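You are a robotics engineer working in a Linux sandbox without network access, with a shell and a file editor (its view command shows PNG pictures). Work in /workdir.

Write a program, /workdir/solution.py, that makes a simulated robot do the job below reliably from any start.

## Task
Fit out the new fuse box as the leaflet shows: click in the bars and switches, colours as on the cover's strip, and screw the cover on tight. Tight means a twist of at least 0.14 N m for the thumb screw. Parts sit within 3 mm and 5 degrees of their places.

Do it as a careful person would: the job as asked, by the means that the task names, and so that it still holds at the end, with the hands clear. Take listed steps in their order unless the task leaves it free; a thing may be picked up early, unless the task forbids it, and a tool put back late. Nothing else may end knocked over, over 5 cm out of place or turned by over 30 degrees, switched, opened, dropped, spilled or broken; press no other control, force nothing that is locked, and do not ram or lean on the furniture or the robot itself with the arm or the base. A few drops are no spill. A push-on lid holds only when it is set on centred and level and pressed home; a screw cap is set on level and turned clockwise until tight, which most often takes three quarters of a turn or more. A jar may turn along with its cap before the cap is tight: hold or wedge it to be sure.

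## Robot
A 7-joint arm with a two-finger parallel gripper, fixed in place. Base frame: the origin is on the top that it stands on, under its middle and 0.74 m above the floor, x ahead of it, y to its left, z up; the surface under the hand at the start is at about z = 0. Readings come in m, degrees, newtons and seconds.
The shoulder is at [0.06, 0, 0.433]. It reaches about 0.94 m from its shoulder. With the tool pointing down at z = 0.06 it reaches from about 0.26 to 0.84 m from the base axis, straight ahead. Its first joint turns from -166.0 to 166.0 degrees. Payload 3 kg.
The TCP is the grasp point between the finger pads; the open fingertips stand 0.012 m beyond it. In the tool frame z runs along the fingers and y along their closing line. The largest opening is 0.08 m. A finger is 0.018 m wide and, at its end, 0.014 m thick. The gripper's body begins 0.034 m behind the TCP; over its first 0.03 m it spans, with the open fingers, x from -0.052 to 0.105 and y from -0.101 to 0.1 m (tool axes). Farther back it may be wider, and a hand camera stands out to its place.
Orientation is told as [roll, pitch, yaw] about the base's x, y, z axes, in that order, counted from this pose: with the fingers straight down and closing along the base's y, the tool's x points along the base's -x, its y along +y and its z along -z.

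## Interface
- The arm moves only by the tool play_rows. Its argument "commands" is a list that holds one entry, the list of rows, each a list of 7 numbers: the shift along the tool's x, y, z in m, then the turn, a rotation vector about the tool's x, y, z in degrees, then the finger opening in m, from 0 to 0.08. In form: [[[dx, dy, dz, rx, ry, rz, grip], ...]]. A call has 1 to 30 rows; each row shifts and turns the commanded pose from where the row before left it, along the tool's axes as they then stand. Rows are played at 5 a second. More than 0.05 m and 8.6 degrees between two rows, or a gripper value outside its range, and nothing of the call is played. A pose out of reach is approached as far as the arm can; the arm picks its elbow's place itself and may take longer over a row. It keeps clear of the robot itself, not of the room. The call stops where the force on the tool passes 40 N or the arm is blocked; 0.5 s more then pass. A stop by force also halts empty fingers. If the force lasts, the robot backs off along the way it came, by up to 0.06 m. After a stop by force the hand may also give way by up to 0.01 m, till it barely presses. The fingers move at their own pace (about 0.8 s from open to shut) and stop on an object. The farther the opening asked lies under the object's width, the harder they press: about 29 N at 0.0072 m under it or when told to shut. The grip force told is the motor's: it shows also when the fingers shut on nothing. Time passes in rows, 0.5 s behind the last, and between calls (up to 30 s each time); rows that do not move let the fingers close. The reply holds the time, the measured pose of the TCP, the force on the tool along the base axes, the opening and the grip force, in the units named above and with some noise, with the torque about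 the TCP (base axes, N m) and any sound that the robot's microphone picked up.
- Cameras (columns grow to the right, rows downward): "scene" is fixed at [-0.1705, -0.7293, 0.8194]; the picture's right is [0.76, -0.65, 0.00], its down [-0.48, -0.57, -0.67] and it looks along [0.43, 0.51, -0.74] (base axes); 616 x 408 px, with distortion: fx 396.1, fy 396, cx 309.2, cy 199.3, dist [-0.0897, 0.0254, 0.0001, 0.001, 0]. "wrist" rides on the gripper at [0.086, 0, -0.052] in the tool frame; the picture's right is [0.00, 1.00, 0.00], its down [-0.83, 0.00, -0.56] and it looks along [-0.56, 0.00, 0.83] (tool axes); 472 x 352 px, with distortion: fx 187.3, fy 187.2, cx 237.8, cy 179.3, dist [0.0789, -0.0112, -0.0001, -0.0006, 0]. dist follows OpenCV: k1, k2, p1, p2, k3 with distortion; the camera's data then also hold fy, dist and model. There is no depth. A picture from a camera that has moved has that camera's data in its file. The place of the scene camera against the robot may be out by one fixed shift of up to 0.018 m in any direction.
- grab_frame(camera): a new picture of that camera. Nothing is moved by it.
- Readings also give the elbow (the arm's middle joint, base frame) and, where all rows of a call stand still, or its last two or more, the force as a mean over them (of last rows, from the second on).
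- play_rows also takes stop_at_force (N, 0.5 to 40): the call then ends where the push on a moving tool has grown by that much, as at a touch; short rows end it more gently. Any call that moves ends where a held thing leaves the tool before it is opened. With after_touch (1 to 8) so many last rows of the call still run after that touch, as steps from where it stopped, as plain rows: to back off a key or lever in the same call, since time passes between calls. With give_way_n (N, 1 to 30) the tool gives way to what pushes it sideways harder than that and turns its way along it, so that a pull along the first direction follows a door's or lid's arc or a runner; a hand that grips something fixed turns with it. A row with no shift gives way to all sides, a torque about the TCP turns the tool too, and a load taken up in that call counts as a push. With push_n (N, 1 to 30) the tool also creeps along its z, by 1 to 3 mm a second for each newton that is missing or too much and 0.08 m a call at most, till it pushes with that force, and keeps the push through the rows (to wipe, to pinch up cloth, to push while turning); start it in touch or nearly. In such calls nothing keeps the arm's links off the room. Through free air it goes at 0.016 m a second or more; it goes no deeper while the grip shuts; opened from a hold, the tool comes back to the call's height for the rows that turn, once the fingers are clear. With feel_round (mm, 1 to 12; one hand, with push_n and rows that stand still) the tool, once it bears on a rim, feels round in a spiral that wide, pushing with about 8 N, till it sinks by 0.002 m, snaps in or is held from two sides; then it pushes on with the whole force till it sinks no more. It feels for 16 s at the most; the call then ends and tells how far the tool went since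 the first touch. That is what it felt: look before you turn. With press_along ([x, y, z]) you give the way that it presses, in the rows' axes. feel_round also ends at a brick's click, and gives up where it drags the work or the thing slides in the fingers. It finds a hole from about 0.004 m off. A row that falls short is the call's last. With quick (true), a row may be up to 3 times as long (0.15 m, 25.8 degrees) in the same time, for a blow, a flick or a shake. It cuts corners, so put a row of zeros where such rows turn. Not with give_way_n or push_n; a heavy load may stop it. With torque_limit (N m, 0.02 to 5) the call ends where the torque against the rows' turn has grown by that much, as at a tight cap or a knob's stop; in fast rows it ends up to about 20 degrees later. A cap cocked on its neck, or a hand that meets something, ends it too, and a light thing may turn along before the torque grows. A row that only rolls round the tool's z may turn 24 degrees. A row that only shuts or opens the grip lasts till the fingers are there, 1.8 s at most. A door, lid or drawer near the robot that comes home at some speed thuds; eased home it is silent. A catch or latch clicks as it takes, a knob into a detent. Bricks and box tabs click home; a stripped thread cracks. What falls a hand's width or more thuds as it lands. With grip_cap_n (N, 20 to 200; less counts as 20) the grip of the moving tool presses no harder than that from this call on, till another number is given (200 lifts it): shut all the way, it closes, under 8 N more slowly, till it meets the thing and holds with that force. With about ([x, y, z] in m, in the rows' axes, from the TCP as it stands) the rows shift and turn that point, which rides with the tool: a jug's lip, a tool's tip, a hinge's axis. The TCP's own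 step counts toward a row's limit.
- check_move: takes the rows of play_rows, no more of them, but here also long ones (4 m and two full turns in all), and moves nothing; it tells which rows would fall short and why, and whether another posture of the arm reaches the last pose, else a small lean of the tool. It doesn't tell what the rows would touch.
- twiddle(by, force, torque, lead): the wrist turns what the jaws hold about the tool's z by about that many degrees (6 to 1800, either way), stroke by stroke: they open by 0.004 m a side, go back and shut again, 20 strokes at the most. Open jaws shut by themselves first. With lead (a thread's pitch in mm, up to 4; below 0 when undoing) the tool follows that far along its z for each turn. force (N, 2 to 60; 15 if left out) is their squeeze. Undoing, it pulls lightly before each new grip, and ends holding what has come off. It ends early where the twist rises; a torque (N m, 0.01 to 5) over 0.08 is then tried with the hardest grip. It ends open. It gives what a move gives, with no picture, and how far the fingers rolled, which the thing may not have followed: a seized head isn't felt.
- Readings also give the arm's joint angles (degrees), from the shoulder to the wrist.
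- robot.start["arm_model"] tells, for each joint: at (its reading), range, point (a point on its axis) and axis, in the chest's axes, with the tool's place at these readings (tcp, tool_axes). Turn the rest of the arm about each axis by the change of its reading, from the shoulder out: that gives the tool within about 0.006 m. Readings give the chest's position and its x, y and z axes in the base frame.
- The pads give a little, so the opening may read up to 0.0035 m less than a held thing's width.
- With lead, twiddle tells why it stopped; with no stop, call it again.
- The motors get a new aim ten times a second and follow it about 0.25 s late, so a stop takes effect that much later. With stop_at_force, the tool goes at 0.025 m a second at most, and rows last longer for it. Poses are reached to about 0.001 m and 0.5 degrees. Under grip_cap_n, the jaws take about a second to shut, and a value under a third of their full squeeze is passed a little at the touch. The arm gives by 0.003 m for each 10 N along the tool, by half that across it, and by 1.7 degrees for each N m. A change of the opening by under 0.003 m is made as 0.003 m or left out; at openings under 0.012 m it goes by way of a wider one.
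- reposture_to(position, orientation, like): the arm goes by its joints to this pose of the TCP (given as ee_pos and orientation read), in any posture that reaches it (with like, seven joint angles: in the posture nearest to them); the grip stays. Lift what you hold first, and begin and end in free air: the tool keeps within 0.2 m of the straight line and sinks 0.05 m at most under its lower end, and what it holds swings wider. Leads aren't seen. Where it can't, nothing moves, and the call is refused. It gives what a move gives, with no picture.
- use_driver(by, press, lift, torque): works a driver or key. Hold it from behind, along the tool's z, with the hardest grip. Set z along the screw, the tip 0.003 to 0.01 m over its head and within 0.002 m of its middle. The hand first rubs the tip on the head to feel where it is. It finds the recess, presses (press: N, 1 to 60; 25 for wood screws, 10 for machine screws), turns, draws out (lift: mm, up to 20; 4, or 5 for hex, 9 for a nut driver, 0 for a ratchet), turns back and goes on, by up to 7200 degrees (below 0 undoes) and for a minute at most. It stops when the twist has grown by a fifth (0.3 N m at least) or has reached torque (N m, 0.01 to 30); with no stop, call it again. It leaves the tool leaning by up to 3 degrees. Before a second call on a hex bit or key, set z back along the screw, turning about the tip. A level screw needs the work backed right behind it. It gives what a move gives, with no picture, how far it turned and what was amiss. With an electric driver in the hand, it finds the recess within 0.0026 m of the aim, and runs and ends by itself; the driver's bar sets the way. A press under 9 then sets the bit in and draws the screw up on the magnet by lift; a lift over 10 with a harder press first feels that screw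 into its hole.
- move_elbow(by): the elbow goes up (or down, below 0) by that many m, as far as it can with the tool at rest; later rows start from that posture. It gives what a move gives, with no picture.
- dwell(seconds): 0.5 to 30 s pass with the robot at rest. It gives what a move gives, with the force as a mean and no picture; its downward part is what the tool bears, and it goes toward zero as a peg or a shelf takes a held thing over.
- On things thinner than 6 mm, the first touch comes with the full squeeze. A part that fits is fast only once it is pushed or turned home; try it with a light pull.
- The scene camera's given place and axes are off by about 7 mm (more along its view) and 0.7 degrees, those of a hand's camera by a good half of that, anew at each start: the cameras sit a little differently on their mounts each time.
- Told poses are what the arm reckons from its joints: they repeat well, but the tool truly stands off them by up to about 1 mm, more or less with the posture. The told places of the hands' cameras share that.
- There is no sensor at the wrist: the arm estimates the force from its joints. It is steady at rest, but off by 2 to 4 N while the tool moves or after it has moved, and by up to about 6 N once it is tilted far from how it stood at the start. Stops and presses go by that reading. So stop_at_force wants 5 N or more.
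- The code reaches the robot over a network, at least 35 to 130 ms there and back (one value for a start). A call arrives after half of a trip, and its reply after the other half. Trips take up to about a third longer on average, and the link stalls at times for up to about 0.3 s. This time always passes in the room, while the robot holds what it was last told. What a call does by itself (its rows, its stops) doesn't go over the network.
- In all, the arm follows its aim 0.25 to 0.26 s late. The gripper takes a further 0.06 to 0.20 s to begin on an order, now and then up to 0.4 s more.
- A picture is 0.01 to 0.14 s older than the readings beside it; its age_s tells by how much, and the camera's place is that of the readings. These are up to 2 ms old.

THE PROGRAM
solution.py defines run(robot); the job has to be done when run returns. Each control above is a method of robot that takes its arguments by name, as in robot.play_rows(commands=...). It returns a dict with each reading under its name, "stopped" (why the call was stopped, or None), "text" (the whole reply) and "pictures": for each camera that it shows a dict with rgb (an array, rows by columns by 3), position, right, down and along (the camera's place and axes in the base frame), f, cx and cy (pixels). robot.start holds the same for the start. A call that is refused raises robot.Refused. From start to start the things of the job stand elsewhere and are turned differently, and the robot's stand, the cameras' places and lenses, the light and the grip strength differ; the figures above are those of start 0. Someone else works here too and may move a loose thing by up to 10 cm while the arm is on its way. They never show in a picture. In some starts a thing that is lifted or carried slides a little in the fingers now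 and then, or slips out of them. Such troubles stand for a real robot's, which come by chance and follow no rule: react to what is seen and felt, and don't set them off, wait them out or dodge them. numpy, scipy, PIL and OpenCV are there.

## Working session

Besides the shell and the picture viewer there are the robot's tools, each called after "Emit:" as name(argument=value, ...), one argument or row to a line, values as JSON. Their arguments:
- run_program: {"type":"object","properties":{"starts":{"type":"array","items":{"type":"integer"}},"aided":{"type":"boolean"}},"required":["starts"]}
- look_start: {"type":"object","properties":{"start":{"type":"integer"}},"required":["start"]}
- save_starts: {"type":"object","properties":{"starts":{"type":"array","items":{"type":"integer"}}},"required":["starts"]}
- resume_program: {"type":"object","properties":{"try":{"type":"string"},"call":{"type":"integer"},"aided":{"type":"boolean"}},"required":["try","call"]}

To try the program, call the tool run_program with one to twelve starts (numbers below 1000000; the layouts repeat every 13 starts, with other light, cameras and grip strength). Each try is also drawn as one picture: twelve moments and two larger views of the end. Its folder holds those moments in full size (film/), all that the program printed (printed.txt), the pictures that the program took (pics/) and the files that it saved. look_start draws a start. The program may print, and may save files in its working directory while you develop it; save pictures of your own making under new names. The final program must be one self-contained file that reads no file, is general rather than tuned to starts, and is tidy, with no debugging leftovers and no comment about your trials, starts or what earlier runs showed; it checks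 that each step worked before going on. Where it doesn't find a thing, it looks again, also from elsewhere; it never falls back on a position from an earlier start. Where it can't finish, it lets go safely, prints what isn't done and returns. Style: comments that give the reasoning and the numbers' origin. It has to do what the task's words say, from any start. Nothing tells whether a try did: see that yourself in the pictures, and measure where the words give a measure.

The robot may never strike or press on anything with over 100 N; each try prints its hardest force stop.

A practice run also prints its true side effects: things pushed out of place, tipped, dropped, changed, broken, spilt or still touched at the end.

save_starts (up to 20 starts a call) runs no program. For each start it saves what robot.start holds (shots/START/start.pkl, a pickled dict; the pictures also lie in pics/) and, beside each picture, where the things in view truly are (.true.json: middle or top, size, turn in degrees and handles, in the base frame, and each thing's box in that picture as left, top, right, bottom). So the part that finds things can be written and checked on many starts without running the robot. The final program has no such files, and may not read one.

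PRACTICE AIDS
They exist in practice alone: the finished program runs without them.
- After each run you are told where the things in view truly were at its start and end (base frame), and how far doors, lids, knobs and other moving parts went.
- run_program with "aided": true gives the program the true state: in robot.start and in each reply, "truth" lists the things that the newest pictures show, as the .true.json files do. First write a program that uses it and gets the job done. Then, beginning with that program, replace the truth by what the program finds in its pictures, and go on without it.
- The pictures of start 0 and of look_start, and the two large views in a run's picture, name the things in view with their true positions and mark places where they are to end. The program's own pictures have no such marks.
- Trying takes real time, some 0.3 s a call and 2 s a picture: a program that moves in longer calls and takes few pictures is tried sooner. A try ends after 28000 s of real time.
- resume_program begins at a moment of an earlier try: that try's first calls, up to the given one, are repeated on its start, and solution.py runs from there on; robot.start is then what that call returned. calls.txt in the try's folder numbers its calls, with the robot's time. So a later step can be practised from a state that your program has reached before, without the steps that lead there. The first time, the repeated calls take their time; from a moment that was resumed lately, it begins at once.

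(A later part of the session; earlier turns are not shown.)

```bash
cd /workdir && cat src/g_hands.py src/h_job.py
```

```text
# ------------------------------------------------------------------ looking, gripping, moving

# How far a held thing may be off in the fingers: it can slide between the pads and swing about their line.
IN_HAND = (1.5, 1, 2.5, 1, 2, 1)


class Worker:
    """The arm, its camera and what they know of the bench."""

    def __init__(self, robot):
        self.arm, self.bench, self.table = Arm(robot), Bench(), None
        self.eye = Eye(inverse(self.arm.pose) @ camera_pose(robot.start['pictures']['wrist']))
        # The thing in the fingers, and how it is held.
        self.held = self.grip = None

    # ---------------------------------------------------------- moving

    @property
    def load(self):
        return self.held.at(inverse(self.grip.pose)) if self.held else None

    def check_hold(self):
        """Keep track of the held thing; the pads give by up to 3.5 mm, more means that it is gone."""
        if self.held:
            self.held.pose = self.arm.pose @ self.load.pose
            if abs(self.arm.width - self.grip.width) > min(3.6, .6 * self.grip.width):
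                thing, self.held = self.held, None
                thing.lost = True
                raise Trouble(f'the {thing.name} is not in the fingers')

    def move(self, goal, step=45.0, **options):
        reached = self.arm.go(goal, step, **options)
        self.check_hold()
        return reached

    def feel_to(self, goal):
        """Go slowly and stop at a touch; the force reading is up to 4 N off while the arm moves."""
        return self.move(goal, 4.0, stop_at_force=9)

    def travel(self, goal, opening=None, then=()):
        """Go to a pose over the top of everything. False, with no move, if that or what follows is out of reach."""
        arm = self.arm
        poses = route(arm.aim, goal, self.grip.width if self.held else opening, self.load,
                      [thing for thing in self.bench.tall if thing is not self.held])
        if not poses or not arm.can(poses + list(then)):
            return False
        if not self.held:
            arm.grip = float(opening)
        reached = arm.play(poses)
        self.check_hold()
        if not reached:
            raise Trouble('the arm was stopped on its way')
        return True

    def rise(self):
        top = raised(self.arm.aim, self.arm.width, self.load)
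        self.move(top, 20.0)

    # ---------------------------------------------------------- looking

    def photo(self):
        return Photo(self.arm.robot.grab_frame(camera='wrist')['pictures']['wrist'], self.eye, self.arm.width)

    def look_at(self, point, spin=0.0, distance=280.0):
        """A photo of a point from about this distance, or None."""
        outward = unit((point - SHOULDER) * (1, 1, 0))
        tool = tool_pose(0, 0, 0, math.degrees(math.atan2(outward[1], outward[0])) + spin)
        # Aim with the upper half of the picture; the fingers hide some of the lower.
        ray = (tool @ self.eye.mount)[:3, :3] @ unit(np.array((0, -.15, 1)))
        tool[:3, 3] = point - distance * ray - carry(tool, self.eye.mount[:3, 3])
        for out, up in sorted(itertools.product(range(-300, 301, 30), (0, 60, 120)), key=lambda step: math.hypot(*step)):
            goal = shift(*outward[:2] * out, up) @ tool
            if ease(goal) > 35 and room(hand(goal, 0), self.bench.tall) > 25 and self.travel(goal, 0):
                return self.photo()
        return None

    def views(self, centre, reach, distance=280.0):
        """Photos that cover the table round centre, the nearest first, each with the point that it is aimed at."""
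        points = square_grid(centre, 4, .75 * distance, 0).reshape(-1, 3)
        offsets = np.linalg.norm(points - points[len(points) // 2], axis=1)
        for count, index in enumerate(np.argsort(offsets, kind='stable')):
            point = points[index]
            wanted = self.table.bears(MODELS[SCREW].at(shift(*point))) if self.table and count else point[0] > -100
            if offsets[index] <= reach and wanted and 150 < np.linalg.norm((point - SHOULDER)[:2]) < 950:
                if photo := self.look_at(point, 90.0 * (count % 2), distance):
                    yield point, photo

    def survey(self):
        """Find the kit, and how the camera truly sits on the hand."""
        arm, bench, photos = self.arm, self.bench, []
        arm.grip = 0.0
        # Steep and slanting views in turn, all from higher than the leaflet stands.
        ring = [from_polar([azimuth, 380, 330, 0, 5, 0] if k % 2 else [azimuth, 420, 340, 0, 25, 0])
                for k, azimuth in enumerate(range(-70, 99, 21))]
        for pose in ring if to_polar(arm.pose)[0] < 14 else ring[::-1]:
            arm.play(arc(arm.aim, pose))
            photos.append(self.photo())
        bench.discover(['box'], photos)
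        for point, photo in self.views((400, 0), 450, 480.0) if bench.missing(['box']) else ():
            photos.append(photo)
            bench.discover(['box'], photos[-3:], point, 300)
            if not bench.missing(['box']):
                break
        if bench.missing(['box']):
            raise Trouble('the box is nowhere to be seen')
        fit(bench.things, photos, [STAND], radii=(8, 5, 3, 2, 2, 2), calibrate=True)
        self.eye.calibrated = True
        bench.discover(['leaflet', 'cover'], photos, bench.box.middle, 480)
        # Only views with the hand turned tell a shift of the camera from a shift of the box.
        for spin, distance in ((90, 230), (170, 280), (90, 300), (-70, 260)):
            if photo := self.look_at(bench.box.middle, spin, distance + 150 * bool(bench.missing(['leaflet']))):
                photos.append(photo)
                fit(bench.named('box', 'cover'), photos, bench.tall, radii=(9, 6, 4, 3, 2, 2), calibrate=True)
        for leaflet in bench.named('leaflet'):
            bench.refresh(leaflet, photos)
        bench.discover(KIT, photos, bench.box.middle, 620)
        self.table = Table(bench.things, photos)
        self.complete(KIT, photos)
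        self.table = Table(bench.things, photos)

    def complete(self, names, photos=None):
        """Look closer, all over the table, for the things of these kinds that are still missing."""
        bench, photos = self.bench, [] if photos is None else photos
        for point, photo in self.views(bench.box.middle, 650) if bench.missing(names) else ():
            photos.append(photo)
            bench.discover(names, photos[-1:] + photos[-3:-1], point, 190)
            if not bench.missing(names):
                break

    def find_again(self, thing):
        """Search for a thing that is not where it was: round its old place first, then ever farther."""
        thing.lost, old = True, thing.middle * (1, 1, 0)
        large = thing.shape.radius > 120
        models = [resting(thing, tumble) for tumble in [np.eye(4), *TUMBLES.get(thing.name, ())]]
        for point, photo in self.views(old, 650, 380.0 if large else 280.0):
            found = [pair for model in models for pair in candidates(model, [photo], self.bench.but(thing), point, 170, 3)]
            if found:
                thing.fresh = True
                thing.pose, thing.lost, thing.colours = max(found, key=lambda pair: pair[0])[1].pose, False, []
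                self.bench.note_colour(thing, [photo])
                return
        raise Trouble(f'the {thing.name} is nowhere to be seen')

    def check_round(self, thing, photo):
        """Measure a thing and its neighbours anew; those that have gone are marked as lost."""
        for other in [thing] + self.bench.but(thing, self.held, *self.bench.tall)[1:]:
            if other is thing or gap(other, thing, 121) < 120:
                seen = self.bench.refresh(other, [photo])
                other.lost = seen is False or (other is thing and not seen and not thing.fresh)

    # ---------------------------------------------------------- gripping

    def grasp(self, thing, grips, then=lambda grip: (), suits=lambda: True):
        """Take a thing by the first of the grips that the arm can do, with what is to follow. False if there is none."""
        arm = self.arm
        for grip in itertools.islice(grips, 8):
            tool = thing.pose @ grip.pose
            if self.travel(above(thing, tool, grip.opening), grip.opening, [tool, *then(grip)]):
                break
        else:
            return False
        self.check_round(thing, self.photo())
        planned, tool, thing.fresh = tool, thing.pose @ grip.pose, False
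        if thing.lost or not suits() or max(apart(planned, tool)) > 12 or leeway(thing, grip, self.bench.but(thing), False) < 0:
            raise Trouble(f'the {thing.name} is not as it seemed')
        self.move(above(thing, tool, grip.opening))
        if not self.feel_to(tool):
            raise Trouble(f'the fingers met something on the way down to the {thing.name}')
        arm.open(0)
        self.held, self.grip = thing, grip._replace(pose=inverse(thing.pose) @ arm.pose)
        self.check_hold()
        return True

    def measure_hold(self, photo):
        """See how the held thing really sits between the fingers."""
        thing, tries = self.held, []
        for slid, swung in ((0, 0), (4, 0), (8, 0), (0, 8), (0, -8)):
            seen = thing.at(photo.tool @ shift(z=slid) @ turn(y=swung) @ self.load.pose)
            (share,), _ = fit([seen], [photo], self.bench.but(thing), IN_HAND, (8, 5, 3, 2, 2), frame=photo.tool)
            tries.append((share - .04 * bool(tries), seen.pose))
        share, pose = max(tries, key=lambda one: one[0])
        if share > .4:
            thing.pose, self.grip = pose, self.grip._replace(pose=inverse(pose) @ photo.tool)

    def release(self, opening):
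        thing, self.held = self.held, None
        self.arm.open(opening)
        self.move(above(thing, self.arm.aim, opening), 20.0)

    def put_down(self, placed):
        """Stand the held thing on the table as placed shows it. False if that is out of reach."""
        thing, tool = self.held, placed.pose @ self.grip.pose
        if not self.travel(raised(tool, self.grip.width, self.load), then=[tool]):
            return False
        self.measure_hold(self.photo())
        tool = placed.pose @ self.grip.pose
        self.move(raised(tool, self.grip.width, self.load))
        self.feel_to(shift(z=-1.5) @ tool)
        if thing.pose[2, 3] - placed.pose[2, 3] > 5:
            self.rise()
            raise Trouble(f'something is in the way of the {thing.name}')
        thing.pose = placed.pose
        self.release(self.grip.opening)
        return True

    def let_go(self):
        """Stand anything held on a free spot and lift the hand clear."""
        bench = self.bench
        if thing := self.held:
            self.rise()
            others = bench.but(thing)
            spots = (placed for placed in free_spots(resting(thing, thing.pose), thing.middle, (0, 45, -45), others, self.table)
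                     if leeway(placed, self.grip, others) > 5)
            if not any(self.put_down(placed) for placed in itertools.islice(spots, 10)):
                self.feel_to(shift(z=-lowest([thing]) - 1.5) @ self.arm.aim)
                self.release(self.grip.opening)
        else:
            self.rise()

    def set_aside(self, thing, seat, keep_out=()):
        """Carry a part to a free spot from which it can be fitted."""
        for grips, placed in carries(thing, seat, self.bench.but(thing), keep_out, self.table, self.bench.tall):
            def then(grip):
                up, over = (raised(one.pose @ grip.pose, grip.width, thing.at(inverse(grip.pose))) for one in (thing, placed))
                return [up, *arc(up, over), placed.pose @ grip.pose]

            if self.grasp(thing, grips, then):
                self.put_down(placed)
                return
        raise Trouble(f'there is no way to move the {thing.name} to a free spot')

    def drag(self, thing, leg):
        """Slide a large thing over the table and see where it ends."""
        if not self.grasp(thing, drag_grips(thing, leg, self.bench.but(thing)), lambda grip: [shift(*leg) @ thing.pose @ grip.pose]):
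            raise Trouble(f'no grip on the {thing.name} is within reach')
        # The box takes some 13 N to move; twice that means it has met something.
        self.move(shift(*leg) @ self.arm.aim, 10.0, stop_at_force=30)
        self.release(self.grip.opening)
        photos = [photo for photo in [self.look_at(thing.middle, 90, 300)] if photo]
        if photos:
            fit([thing], photos, self.bench.but(thing), radii=(16, 12, 8, 5, 3, 2))
        if not photos or not self.bench.refresh(thing, photos):
            self.find_again(thing)


# ------------------------------------------------------------------ the job

class Job(Worker):
    """The leaflet's steps."""

    def __init__(self, robot):
        super().__init__(robot)
        self.slots, self.done = [], []

    def persist(self, action, tries=8):
        """Repeat an action until it reports success; each trouble leaves the hand empty and clear."""
        reason = 'it did not come out right'
        for _ in range(tries):
            try:
                self.let_go()
                for thing in self.bench.things:
                    if thing.lost:
                        self.find_again(thing)
                if action():
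                    return
            except Trouble as trouble:
                reason = str(trouble)
        raise Trouble(reason)

    def one(self, name):
        self.complete([name])
        if not self.bench.named(name):
            raise Trouble(f'the {name} is nowhere to be seen')
        return self.bench.named(name)[0]

    # ---------------------------------------------------------- getting ready

    def read_cover(self):
        cover = self.one('cover')
        # Two sides, since glare can wash the colours out.
        photos = [photo for spin in (0, 90) if (photo := self.look_at(carry(cover.pose, (0, STRIP_Y, COVER_TOP)), spin, 220))]
        cover.lost = not (photos and self.bench.refresh(cover, photos))
        self.slots = None if cover.lost else read_strip(cover, photos, self.bench.but(cover))
        return bool(self.slots)

    def make_way(self, thing, seat, keep_out=()):
        """Move a part out of keep_out, to where it can be picked up for its seat."""
        bench = self.bench
        if thing.name != 'cover':
            return self.set_aside(thing, seat, keep_out)
        loose = bench.named(*BAR_SEATS, NARROW, WIDE)
        fixed = bench.but(thing, *loose)

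        def merit(pose):
            clear = room([thing.at(pose)], keep_out, 16) > 15
            return max((spare for spare, _ in direct_grips(thing.at(pose), seat, fixed, bench.tall) if clear), default=0)

        self.slide(thing, merit, fixed, loose, keep_out)

    def slide(self, thing, merit, fixed, loose, keep_out=()):
        for legs, in_the_way in slides(thing, merit, fixed, loose, self.table):
            path = sweep(thing, legs)
            goal = (path[-1] if thing.name == 'box' else keep_out[-1] if keep_out else self.bench.box).pose
            for other in in_the_way:
                if room([other], path, 13) < 12:
                    seat = next(seat for name, seat in KEY_SEATS if name == other.name.replace(WIDE, NARROW))
                    self.make_way(other, goal @ seat, [*path, *keep_out])
            ends = thing.middle + np.cumsum(legs, 0)
            for end in ends:
                self.drag(thing, (end - thing.middle) * (1, 1, 0))
            return
        raise Trouble(f'there is no room to slide the {thing.name}')

    def place_box(self):
        """Close to its base the arm can't hold its fingers straight down, so the box may have to be drawn out."""
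        bench = self.bench
        if box_merit(bench.box.pose, bench.tall) > 10:
            return True
        loose = bench.named(*BAR_SEATS, NARROW, WIDE, 'cover')
        self.slide(bench.box, lambda pose: box_merit(pose, bench.tall), bench.but(bench.box, *loose), loose)
        return False

    # ---------------------------------------------------------- fitting

    def fetch(self, things, seat, suits=lambda thing: True):
        """Pick up the handiest of these parts. False if one had to be moved first."""
        bench = self.bench
        place = bench.box.pose @ seat
        if max(seat_leeway(things[0], grip, place, bench.tall) for grip in fitting_grips(things[0])) < 0:
            self.place_box()
            return False
        options = [(direct_grips(thing, place, bench.but(thing), bench.tall), thing) for thing in things]
        grips, thing = max(options, key=lambda pair: (pair[0][0][0] if pair[0] else 0) - gap(pair[1], bench.box, 900) / 100)
        if self.grasp(thing, (grip for _, grip in grips), lambda grip: [raised(thing.pose @ grip.pose, grip.width, thing.at(inverse(grip.pose)))],
                      lambda: suits(thing)):
            return True
        self.make_way(thing, place)
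        return False

    def tool_for(self, seat, x=0.0, y=0.0, z=0.0):
        """The tool's pose that has the held part this far from its seat."""
        return self.bench.box.pose @ shift(x, y, z) @ seat @ self.grip.pose

    def measure(self):
        """Measure the held part and the box in one photo, so that the camera's own errors cancel."""
        photo, box = self.photo(), self.bench.box
        self.measure_hold(photo)
        if not self.bench.refresh(box, [photo]):
            box.lost = True
            self.rise()
            self.find_again(box)
            return False
        return True

    def bring(self, seat, x, z):
        """Carry the held part over the box and lower it to x and z from its seat."""
        for _ in range(4):
            near = self.tool_for(seat, x, z=z)
            if not self.travel(raised(near, self.grip.width, self.load), then=[self.tool_for(seat)]):
                break
            if self.measure():
                near = self.tool_for(seat, x, z=z)
                self.move(raised(near, self.grip.width, self.load))
                if not self.feel_to(near):
                    self.rise()
                elif self.measure():
                    return
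        raise Trouble(f'the {self.held.name} does not get to its place')

    def push_home(self, forces, **options):
        """Press with growing force until the part clicks."""
        for force in forces:
            self.arm.press(force, **options)
            options = {}
            if clicked := 'snap' in self.arm.heard:
                break
        self.arm.press(2, 3)
        self.check_hold()
        return clicked

    def leave(self, seat, shape=None):
        thing = self.held
        self.bench.join(thing, seat, shape)
        self.release(FITTING[thing.name][2])

    def fit_bar(self, name):
        seat = bar_seat(name)
        if not self.fetch([self.one(name)], seat):
            return False
        # The clips stand 6 mm over the floor and leave 0.6 mm all round.
        for _ in range(3):
            self.bring(seat, 0, 8)
            self.move(self.tool_for(seat, z=7))
            self.arm.settle(self.tool_for(seat, z=7))
            if self.push_home((8, 18, 28), feel_round=3):
                self.leave(seat)
                return True
        raise Trouble(f'the {name} does not click in')

    def switches_for(self, slot):
        """The loose switches of a slot's colour; all are matched to all open slots at once."""
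        loose, slots = self.bench.named(NARROW, WIDE), [other for other in self.slots if other not in self.done]
        costs = [[hue_cost(thing.colours, colour) + 9 * ((thing.name == WIDE) != (modules == 2)) for colour, modules, _ in slots]
                 for thing in loose]
        return [loose[a] for a, b in zip(*linear_sum_assignment(np.reshape(costs, (-1, len(slots)))))
                if slots[b][0] == slot[0] and costs[a][b] < 9]

    def fit_switch(self, slot):
        colour, modules, x = slot
        if not self.switches_for(slot):
            self.complete([NARROW, WIDE])
        if not self.switches_for(slot):
            raise Trouble(f'no {colour} switch is to be seen')
        seat = shift(x, 0, ON_RAIL)
        if not self.fetch(self.switches_for(slot), seat, lambda thing: thing in self.switches_for(slot)):
            return False
        # The row has 0.3 mm of play per switch. Each comes down 2 mm clear of the last and moves up to it
        # above the rail's end stops, which stand 18 mm over the seat. Crowding them a little leaves the last one room.
        self.bring(seat, -2, 23)
        crowd = .6 * (1 - x / 108) / 2
        for extra in (0, -.8, .8):
            self.move(self.tool_for(seat, crowd + extra, z=22), 2.0)
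            self.feel_to(self.tool_for(seat, crowd + extra, z=7))
            if self.push_home((10, 18, 27)):
                found = (inverse(self.bench.box.pose) @ self.held.pose)[0, 3]
                self.leave(shift(np.clip(found, x - 1, x + 1), 0, ON_RAIL), breaker_shape(modules, colour))
                self.done.append(slot)
                return True
        raise Trouble(f'the {colour} switch does not click in')

    def fit_cover(self):
        seat = shift(z=RIM)
        if not self.fetch([self.one('cover')], seat):
            return False
        # The window meets the switches' noses 16 mm over the seat, with 1 mm of play all round.
        self.bring(seat, 0, 21)
        for x, y in ((0, 0), (0, 1), (0, -1), (1, 0), (-1, 0)):
            self.move(self.tool_for(seat, x, y, 19))
            self.arm.settle(self.tool_for(seat, x, y, 19))
            self.feel_to(self.tool_for(seat, x, y, -1))
            if self.held.pose[2, 3] < RIM + 3:
                self.leave(seat)
                return True
        raise Trouble('the cover does not go down')

    def steps(self):
        yield 'reading the cover', self.read_cover
        yield 'bringing the box within reach', self.place_box
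        for name in BAR_SEATS:
            yield f'the {name}', functools.partial(self.fit_bar, name)
        # The leaflet has the wide switches first, then the row from their end on.
        for slot in sorted(self.slots, key=lambda slot: (-slot[1], -slot[2])):
            yield f'the {slot[0]} switch', functools.partial(self.fit_switch, slot)
        yield 'the cover', self.fit_cover


def run(robot):
    job, step = Job(robot), 'finding the kit'
    try:
        job.survey()
        for step, action in job.steps():
            job.persist(action)
    except Trouble as trouble:
        print(f'Not done: {step} and all after it, because {trouble}.')
        job.let_go()
```

```bash
cd /workdir && cat src/c_vision.py; cat dev/mk.py; cat dev/lg; ls dev; ls runs
```

```text
# ------------------------------------------------------------------ pictures

class Eye:
    """What all wrist pictures share: the camera's told mount and the correction found for it."""

    def __init__(self, mount):
        self.mount, self.fix, self.calibrated = mount, np.eye(4), False


def camera_pose(picture):
    pose = shift(*np.array(picture['position']) * 1000)
    pose[:3, :3] = Rotation.from_matrix(np.array([picture[k] for k in ('right', 'down', 'along')]).T).as_matrix()
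    return pose


class Photo:
    """A wrist picture, scaled so that white is about 1 in each colour."""

    def __init__(self, picture, eye, opening):
        self.eye, self.told = eye, camera_pose(picture)
        self.tool = self.told @ inverse(eye.mount)
        self.focal = np.array([picture['f'], picture.get('fy', picture['f'])])
        self.centre = np.array([picture['cx'], picture['cy']])
        self.lens = np.array(picture.get('dist', np.zeros(5)))[:4]
        # Drawn a little too large, the fingers also cover the blur round their outline.
        self.fingers = Thing('fingers', finger_shape(round(opening), 1.2), self.tool)
        rgb = np.asarray(picture['rgb'], np.float32)
        self.size = np.array(rgb.shape[1::-1])
        # The fingers and the kit are white, so the brightest unclipped pixels give the light's colour.
        pixels = cv2.blur(rgb, (3, 3))[::2, ::2].reshape(-1, 3)
        darkest = np.where(pixels.max(1) < 250, pixels.min(1), 0)
        self.image = rgb / np.median(pixels[darkest >= np.percentile(darkest, 96)], 0).clip(1)

    @property
    def pose(self):
        return self.told @ self.eye.fix

    def project(self, points):
        local = carry(inverse(self.pose), points)
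        x, y = (local[..., k] / np.maximum(local[..., 2], 1e-3) for k in (0, 1))
        r2 = np.minimum(x * x + y * y, 4)
        k1, k2, p1, p2 = self.lens
        radial = 1 + k1 * r2 + k2 * r2 * r2
        return self.centre + self.focal * np.stack([x * radial + 2 * p1 * x * y + p2 * (r2 + 2 * x * x),
                                                    y * radial + 2 * p2 * x * y + p1 * (r2 + 2 * y * y)], -1)

    def inside(self, pixels, border=3):
        return ((pixels > border) & (pixels < self.size - 1 - border)).all(-1)

    def free_of(self, things):
        """A mask of the pixels that neither the fingers nor these things cover."""
        mask = np.ones(self.image.shape[:2], np.float32)
        for thing in (self.fingers, *things):
            for corners in thing.shape.corners:
                points = carry(thing.pose, corners)
                ahead = carry(inverse(self.pose), points)[:, 2] > 5
                if ahead.sum() > 2:
                    pixels = self.project(points[ahead]).clip(-3000, 3000)
                    cv2.fillConvexPoly(mask, cv2.convexHull(np.round(pixels).astype(np.int32)), 0)
        return mask

    def sample(self, pixels, image=None):
        pixels = pixels.astype(np.float32)
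        return cv2.remap(self.image if image is None else image, pixels[..., 0], pixels[..., 1],
                         cv2.INTER_CUBIC, borderMode=cv2.BORDER_REPLICATE)


def hue(rgb):
    """Colours with their brightness taken out."""
    level = rgb.mean(-1, keepdims=True).clip(0)
    return (rgb - level) / (level + .12)


def render(origin, rays, things):
    """Distance, expected colour, surface normal and index of the thing (-1: the table) along each ray."""
    depth = origin[2] / np.maximum(-rays[:, 2], 1e-3) + 5
    colour, normal = np.tile(TONES['table'], (len(rays), 1)), np.tile((0., 0., 1.), (len(rays), 1))
    which = np.full(len(rays), -1)
    for index, thing in enumerate(things):
        offset = thing.middle - origin
        close = np.nonzero(offset @ offset - np.maximum(rays @ offset, 0) ** 2 < thing.shape.radius ** 2 + 1)[0]
        if len(close):
            reach, plane = thing.shape.trace(carry(inverse(thing.pose), origin), rays[close] @ thing.pose[:3, :3])
            nearer = reach < depth[close]
            hit, plane = close[nearer], plane[nearer]
            depth[hit], which[hit] = reach[nearer], index
            normal[hit] = thing.shape.normals[plane] @ thing.pose[:3, :3].T
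            # The light comes from above: sides show about 70 % as bright as tops.
            colour[hit] = thing.shape.tones[plane] * (.7 + .3 * normal[hit, 2:].clip(0))
    return depth, colour, normal, which


class Outline:
    """The edge points of a thing that a photo should show, and how the colour changes across each."""

    def __init__(self, photo, thing, others, spacing=3.0):
        self.photo, self.thing = photo, thing
        shape, origin = thing.shape, photo.pose[:3, 3]
        points, tangents = carry(thing.pose, shape.points), shape.tangents @ thing.pose[:3, :3].T
        pixels = photo.project(points)
        stretch = np.linalg.norm(photo.project(points + tangents) - pixels, axis=1)
        stride = np.maximum(1, np.round(spacing / EDGE_STEP / np.maximum(stretch, .05)))
        keep = np.nonzero(photo.inside(pixels, 5) & (shape.ranks % stride == 0) & (stretch > .1))[0]
        points, tangents = points[keep], tangents[keep]
        reach = np.linalg.norm(points - origin, axis=1)
        rays = unit(points - origin)
        # One ray to the edge itself and one most of a pixel to either side of it.
        across = unit(np.cross(rays, tangents))
        aside = across * .7 / photo.focal[0]
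        depth, colour, normal, which = (part.reshape(3, len(keep), *part.shape[1:]) for part in render(
            origin, unit(np.concatenate([rays, rays - aside, rays + aside])), [thing, photo.fingers, *others]))
        change = colour[2] - colour[1]
        plain = (abs(change).max(1) < .05) & ((normal[1] * normal[2]).sum(1) > .8) & (abs(depth[1] - depth[2]) < 4 + reach / 80)
        blocked = (depth[0] < reach - .8) | ((which != 0) & (depth < reach)).any(0) | (which == 1).any(0)
        good = ~plain & ~blocked & (which[1:] == 0).any(0)
        self.points, self.tangents = shape.points[keep[good]], shape.tangents[keep[good]]
        # A shadow keeps the hue but can outweigh a small step in brightness.
        step = np.log(colour[2].mean(1) / colour[1].mean(1))[:, None]
        self.across, self.change = across[good], (hue(colour[2]) - hue(colour[1]) + .3 * (step - step.clip(-.35, .35)))[good]
        # Between like colours only shading marks an edge, and it may go either way.
        tones = colour / (.7 + .3 * normal[..., 2:].clip(0))
        self.strong = (np.linalg.norm([tones[2] - tones[1], change], axis=2).min(0) > .27 * tones[1:].mean((0, 2)) + .05)[good]

    def match(self, radius):
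        """Look for each edge within radius pixels along its normal."""
        photo, pose = self.photo, self.thing.pose
        points = carry(pose, self.points)
        pixels = photo.project(points)
        along = unit(photo.project(points + self.tangents @ pose[:3, :3].T) - pixels)
        self.normals = along[:, ::-1] * (1, -1)
        self.normals *= np.sign(((photo.project(points + self.across) - pixels) * self.normals).sum(1))[:, None]
        steps = np.arange(-radius - 2.5, radius + 2.51, .5)
        line = pixels[:, None] + steps[:, None] * self.normals[:, None]
        profile = sum(photo.sample(line + k * along[:, None]) for k in (-1, 0, 1)) / 3
        # The lens blurs light, not pixel values; squaring undoes the gamma that would shift each edge.
        level = profile.mean((1, 2), keepdims=True)
        light, hues = (profile ** 2).mean(2, keepdims=True) / (2 * level * (level + .3) + .01), hue(profile)
        # The camera blurs hue more than brightness, so hue is compared over three pixels, brightness over one.
        fine = light[:, 4:-2] - light[:, 2:-4]
        slope = fine + .5 * (hues[:, 6:] - hues[:, :-6])
        wanted = (slope * unit(self.change)[:, None]).sum(2)
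        slope = np.where(self.strong[:, None], wanted + np.minimum(wanted, abs(fine[..., 0])), np.linalg.norm(slope, axis=2))
        before, peak, after, steps = slope[:, :-2], slope[:, 1:-1], slope[:, 2:], steps[4:-4]
        merit = np.where((peak >= before) & (peak > after), peak * np.exp(-.5 * (steps / (.6 * radius)) ** 2), -1)
        best = np.arange(len(points)), merit.argmax(1)
        before, peak, after = before[best], peak[best], after[best]
        self.offsets = steps[best[1]] + .25 * (before - after) / np.minimum(before - 2 * peak + after, -1e-6)
        self.found = (merit[best] > 0) & (peak > .03)
        self.weights = self.found * np.where(self.strong, 1, .4) * np.clip(peak / .15, 0, 1)
        self.targets = pixels + self.offsets[:, None] * self.normals

    def equations(self):
        """Misses in pixels and their rates of change with the thing's and the camera's six motions."""
        photo, pose = self.photo, self.thing.pose
        points = carry(pose, self.points)
        pixels = photo.project(points)
        pull = np.stack([((photo.project(points + step) - pixels) * self.normals).sum(1) * 10
                         for step in np.eye(3) / 10], 1)
        rates = [np.c_[push, np.radians(np.cross(local, push))] for push, local in (
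            (pull @ pose[:3, :3], self.points), (-pull @ photo.pose[:3, :3], carry(inverse(photo.pose), points)))]
        return ((pixels - self.targets) * self.normals).sum(1), *rates


# How far each of a thing's six motions (mm and degrees, in the base frame) is expected to be off.
ON_TABLE = (30, 30, .02, .02, .02, 15)


def fit(things, photos, others=(), slack=ON_TABLE, radii=(5, 3, 2, 2), calibrate=False, frame=np.eye(4)):
    """Move the things (and, to calibrate, the camera on its mount) until their edges lie on those in the photos.

    slack counts along the axes of frame. Returns for each thing the share of its clear edges
    that was found within a pixel, and their number."""
    eye, count = photos[0].eye, len(things)
    homes = [thing.pose for thing in things]
    stiffness = np.r_[np.tile(1 / np.array(slack, float) ** 2, count), np.array([8., 8, 8, 1, 1, 1]) ** -2 if calibrate else [1e9] * 6]
    axes = [np.kron(np.eye(2), home[:3, :3].T @ frame[:3, :3]) for home in homes]
    start, state = eye.fix, np.zeros(6 * count + 6)
    for index, radius in enumerate(radii):
        if index in (0, len(radii) // 2):
            outlines = [(k, Outline(photo, thing, [t for t in (*things, *others) if t is not thing]))
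                        for k, thing in enumerate(things) for photo in photos
                        if photo.inside(photo.project(carry(thing.pose, thing.shape.points[::20]))).any()]
            outlines = [(k, outline) for k, outline in outlines if len(outline.points)]
        for _, outline in outlines:
            outline.match(radius)
        for _ in range(3):
            matrix, vector = np.diag(stiffness), stiffness * state
            for k, outline in outlines:
                miss, own, camera = outline.equations()
                rates = np.c_[own @ axes[k], camera]
                # Neighbouring points err alike, so each counts as good to about a pixel only.
                weights = outline.weights / (1 + (miss / max(.4, radius / 4)) ** 2)
                slots = np.r_[6 * k:6 * k + 6, 6 * count:6 * count + 6]
                matrix[np.ix_(slots, slots)] += rates.T @ (rates * weights[:, None])
                vector[slots] += rates.T @ (miss * weights)
            state -= np.linalg.solve(matrix, vector)
            for k, thing in enumerate(things):
                thing.pose = homes[k] @ untwist(axes[k] @ state[6 * k:6 * k + 6])
            if calibrate:
                eye.fix = start @ untwist(state[-6:])
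    hits, totals = np.zeros(count), np.zeros(count)
    for k, outline in outlines:
        outline.match(2)
        hits[k] += (outline.strong & outline.found & (abs(outline.offsets) < 1)).sum()
        totals[k] += outline.strong.sum()
    return hits / np.maximum(totals, 1), totals


def shade(rgb):
    """Colours as brightness and two hue numbers, weighted so that a shadow changes them little."""
    level = rgb.mean(-1).clip(0) + .15
    return np.stack([.4 * np.log(level), (rgb[..., 0] - rgb[..., 1]) / level, (rgb[..., 1] - rgb[..., 2]) / level], -1)


def affinity(rgb, tone):
    """1 for the tone, 0 for the table's colour and for others as far from it."""
    wanted = shade(np.array(TONES[tone]) * .9)
    return (1.2 - np.linalg.norm(shade(rgb) - wanted, axis=-1)
            / np.linalg.norm(shade(np.array(TONES['table']) * .9) - wanted)).clip(0, 1)


def colours_of(thing, tone, photos, others):
    """The colours that each photo shows where the thing should have this tone."""
    steps = np.arange(-thing.shape.radius, thing.shape.radius, max(1.5, thing.shape.radius / 30))
    found = []
    for photo in photos:
        origin = photo.pose[:3, 3]
        right = unit(np.cross(thing.middle - origin, photo.pose[:3, 1]))
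        points = thing.middle + steps[:, None, None] * unit(np.cross(thing.middle - origin, right)) + steps[:, None] * right
        pixels = photo.project(points)
        inside = photo.inside(pixels)
        if inside.any():
            _, colour, _, which = render(origin, unit(points[inside] - origin), [thing, photo.fingers, *others])
            chosen = (which == 0) & (abs(unit(colour) - unit(np.array(TONES[tone]))).max(1) < 1e-4)
            if chosen.sum() > 8:
                found.append(photo.sample(pixels)[inside][chosen])
    return found


def hue_cost(samples, tone):
    """How badly the colours seen fit a tone. Glare adds white, so the most colourful view counts."""
    def tint(rgb):
        return np.stack([rgb[..., 0] - rgb[..., 1], rgb[..., 1] - rgb[..., 2]], -1) / (rgb.mean(-1, keepdims=True) + .2)
    seen = max((tint(colours).mean(0) for colours in samples), key=np.linalg.norm, default=np.zeros(2))
    strength = min(np.linalg.norm(seen) / .25, 1)
    if tone == 'black':
        return strength
    return (1 - strength) * .7 + min(strength * np.linalg.norm(unit(seen) - unit(tint(np.array(TONES[tone])))), 1.2)


def square_grid(centre, count, cell, z):
    steps = np.arange(-count, count + 1) * cell
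    x, y = np.meshgrid(centre[0] + steps, centre[1] + steps)
    return np.stack([x, y, np.full_like(x, z)], -1)


def traits(rgb, tone):
    """Three numbers for each pixel: how like the tone it is, and the direction of any edge through it.

    Directions are doubled, so an edge reads the same whichever side the shadow darkens."""
    rgb = np.float32(rgb)
    across, down = (cv2.Sobel(shade(cv2.GaussianBlur(rgb, (0, 0), .6)) * np.float32((1.6, 1, 1)), -1, *order, scale=1 / 8) for order in ((1, 0), (0, 1)))
    xx, yy, xy = ((a * b).sum(-1) for a, b in ((across, across), (down, down), (across, down)))
    strength = xx + yy + .05 ** 2
    return cv2.GaussianBlur(np.float32(np.stack([.6 * affinity(rgb, tone), (xx - yy) / strength, 2 * xy / strength], -1)), (0, 0), 1)


class Finder:
    """Looks for a model at every turn about z: photos are laid flat at its height and correlated with it as drawn."""

    def __init__(self, model, photos, others):
        self.model, self.tone = model, model.shape.tone
        # Standing upright, the kit's parts look nearly the same after half a turn.
        self.yaws = range(0, 180 if model.pose[2, 2] > .99 else 360, 10)
        points = carry(model.pose, model.shape.points)
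        self.level = min(.75 * points[:, 2].max(), 52) if points[:, 2].max() < 150 else 0
        self.extent = np.linalg.norm(points[points[:, 2] < 100, :2], axis=1).max() + 20
        self.cell = float(np.clip(self.extent / 22, 3, 9))
        self.layers = [(photo, photo.free_of(others), cv2.GaussianBlur(photo.image, (0, 0), self.cell / 6))
                       for photo in photos]

    def peaks(self, centre, reach):
        """Scores and poses of the best matches within reach of centre."""
        half, span = math.ceil(self.extent / self.cell) + 2, math.ceil(reach / self.cell)
        grid, patch = (square_grid(centre, count, self.cell, self.level) for count in (half + span, half))
        views = []
        for photo, mask, image in self.layers:
            pixels = photo.project(grid)
            free = cv2.erode(np.float32(photo.sample(pixels, mask) * photo.inside(pixels) > .5), np.ones((3, 3)))
            origin = photo.pose[:3, 3]
            steepness = -unit(grid[half + span, half + span] - origin)[2]
            if free.mean() * steepness > .08:
                views.append((free.mean() * steepness ** 2, origin, free, free[..., None] * traits(photo.sample(pixels, image), self.tone)))
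        views = sorted(views, key=lambda view: -view[0])[:3]
        # A tile without the tone, or without edges, holds nothing.
        if not any(((seen[..., 0] > .2) & (np.hypot(seen[..., 1], seen[..., 2]) > .3))[half // 2:-half // 2, half // 2:-half // 2].sum() > 15
                   for *_, seen in views):
            return []

        def slide(image, kernel):
            return cv2.matchTemplate(image, kernel, cv2.TM_CCORR)

        best, best_yaw = np.zeros((2, 2 * span + 1, 2 * span + 1))
        for yaw in self.yaws:
            thing = self.model.at(upright(*centre[:2], yaw) @ self.model.pose)
            joint = seen_spread = drawn_spread = whole = 0
            for _, origin, free, seen in views:
                _, colour, _, which = render(origin, unit(patch - origin).reshape(-1, 3), [thing])
                drawn = traits(colour.reshape(patch.shape) * .9, self.tone)
                # Only a band along the model's edges counts; its plain faces may bear print.
                rim = np.minimum(*(cv2.dilate(np.float32(part), np.ones((5, 5))) for part in (
                    (which == 0).reshape(patch.shape[:2]), np.hypot(drawn[..., 1], drawn[..., 2]) > .1)))
                drawn[..., 0] -= (drawn[..., 0] * rim).sum() / max(rim.sum(), 1)
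                drawn *= rim[..., None]
                count, power = slide(free, rim) + 1e-3, (drawn * drawn).sum(-1)
                total = slide(seen[..., 0].copy(), rim)
                joint += slide(seen, drawn) - total * slide(free, drawn[..., 0].copy()) / count
                seen_spread += slide((seen * seen).sum(-1), rim) - total * total / count + .02 * count
                drawn_spread += slide(free, power)
                whole = max(whole, power.sum())
            # The added share of one whole view keeps a glimpse of a corner from scoring high.
            score = joint / np.sqrt(seen_spread.clip(1e-3) * (drawn_spread.clip(0) + .3 * whole + 1e-3))
            best_yaw[score > best] = yaw
            best = np.maximum(best, score)
        rows, columns = np.nonzero((best == cv2.dilate(best, np.ones((5, 5)))) & (best > .25))
        return [(best[r, c], upright(*grid[r + half, c + half, :2], best_yaw[r, c]) @ self.model.pose)
                for r, c in zip(rows, columns)]

    def search(self, centre, reach):
        """The same over a wide area, tile by tile, since the view of a thing changes with its place."""
        tile = min(reach, 1.4 * self.extent)
        steps = np.arange(-round(reach / tile / 2 - .01), round(reach / tile / 2 - .01) + 1) * 2 * tile
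        found = [peak for x in steps for y in steps if math.hypot(x, y) < reach + tile
                 for peak in self.peaks((centre[0] + x, centre[1] + y), tile)]
        return sorted(found, key=lambda peak: -peak[0])


"""mk.py [final] | [stop=N] [state=runs/X/sNN.pkl] [extra=file]"""
import sys,glob,pickle,os
os.chdir('/workdir')
o=dict(a.split('=') for a in sys.argv[1:] if '=' in a)
s=''.join(open(f).read() for f in sorted(glob.glob('src/[0a-z]_*.py')))
if 'final' not in sys.argv:
    if 'extra' in o: s+='\n'+open(o['extra']).read()
    st=None;k=0
    if 'state' in o:
        d=pickle.load(open(o['state'],'rb'))
        if 'pic' in d:
            d=d['state'];f=[f for f in sorted(glob.glob(os.path.dirname(o['state'])+'/s[0-9]*.pkl')) if pickle.load(open(f,'rb'))['call']<=d['call']][-1];e=pickle.load(open(f,'rb'));d['table']=e['table'];o['state']=f
            d['things']=[(*t[:3],min((u for u in e['things'] if u[0]==t[0]),key=lambda u:abs(u[2]-t[2]).sum())[3],t[4]) for t in d['things']]
        st=pickle.dumps(d);k=int(o['state'][-6:-4]);print('resume at call',d['call'],'step',k)
    s+=f'\nSTOP_AFTER={o.get("stop",99)}\nSKIP_TO={k}\nSTATE={st!r}\n'+open('dev/hook.py').read()
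open('solution.py','w').write(s);compile(s,'solution.py','exec')
#!/bin/bash
# lg RUN [width] : compact log
f=$(ls -d /workdir/runs/$1*/ | head -1)log.txt
grep -v ' photo$\|complete \[[a-z ]*\]$' $f | sed -E 's/ +/ /g; s/\[ /[/g; s/-0\. /0 /g; s/\. / /g; s/stopped in row [0-9]+: //; s/; the commanded pose is now.* (HEARD|orient)/ \1/; s/play_ro //; s/stop_at_force/saf/; s/the force on the tool changed by as much as was asked.*/touch/' | cut -c1-${2:-170}
base.py
boxpar.pkl
c1.py
c2.py
c3.py
e1.py
e2.py
e3.py
e4.py
e5.py
e6.py
e7.py
e8.py
fits010.pkl
fix11.npy
h11.npy
h11b.npy
hook.py
leaf.pkl
leaf0.npy
leaf1.npy
leaf10.npy
leaf11.npy
leaf12.npy
leaf2.npy
leaf3.npy
leaf4.npy
leaf5.npy
leaf6.npy
leaf7.npy
leaf8.npy
leaf9.npy
lg
lib.py
map.py
mk.py
sheet.py
t1.py
t10.py
t11.py
t12.py
t13.py
t14.py
t15.py
t16.py
t2.py
t3.py
t4.py
t5.py
t6.py
t7.py
t8.py
t9.py
vis0.py
002_start2
003_start1
004_start1
005_start11
006_start11
007_start1
008_start11
009_start11
010_start13
010_start14
010_start15
010_start16
010_start17
010_start18
010_start19
010_start20
010_start21
010_start22
010_start23
010_start24
011_start11
012_start11
013_start11
014_start11
015_start12
015_start2
```

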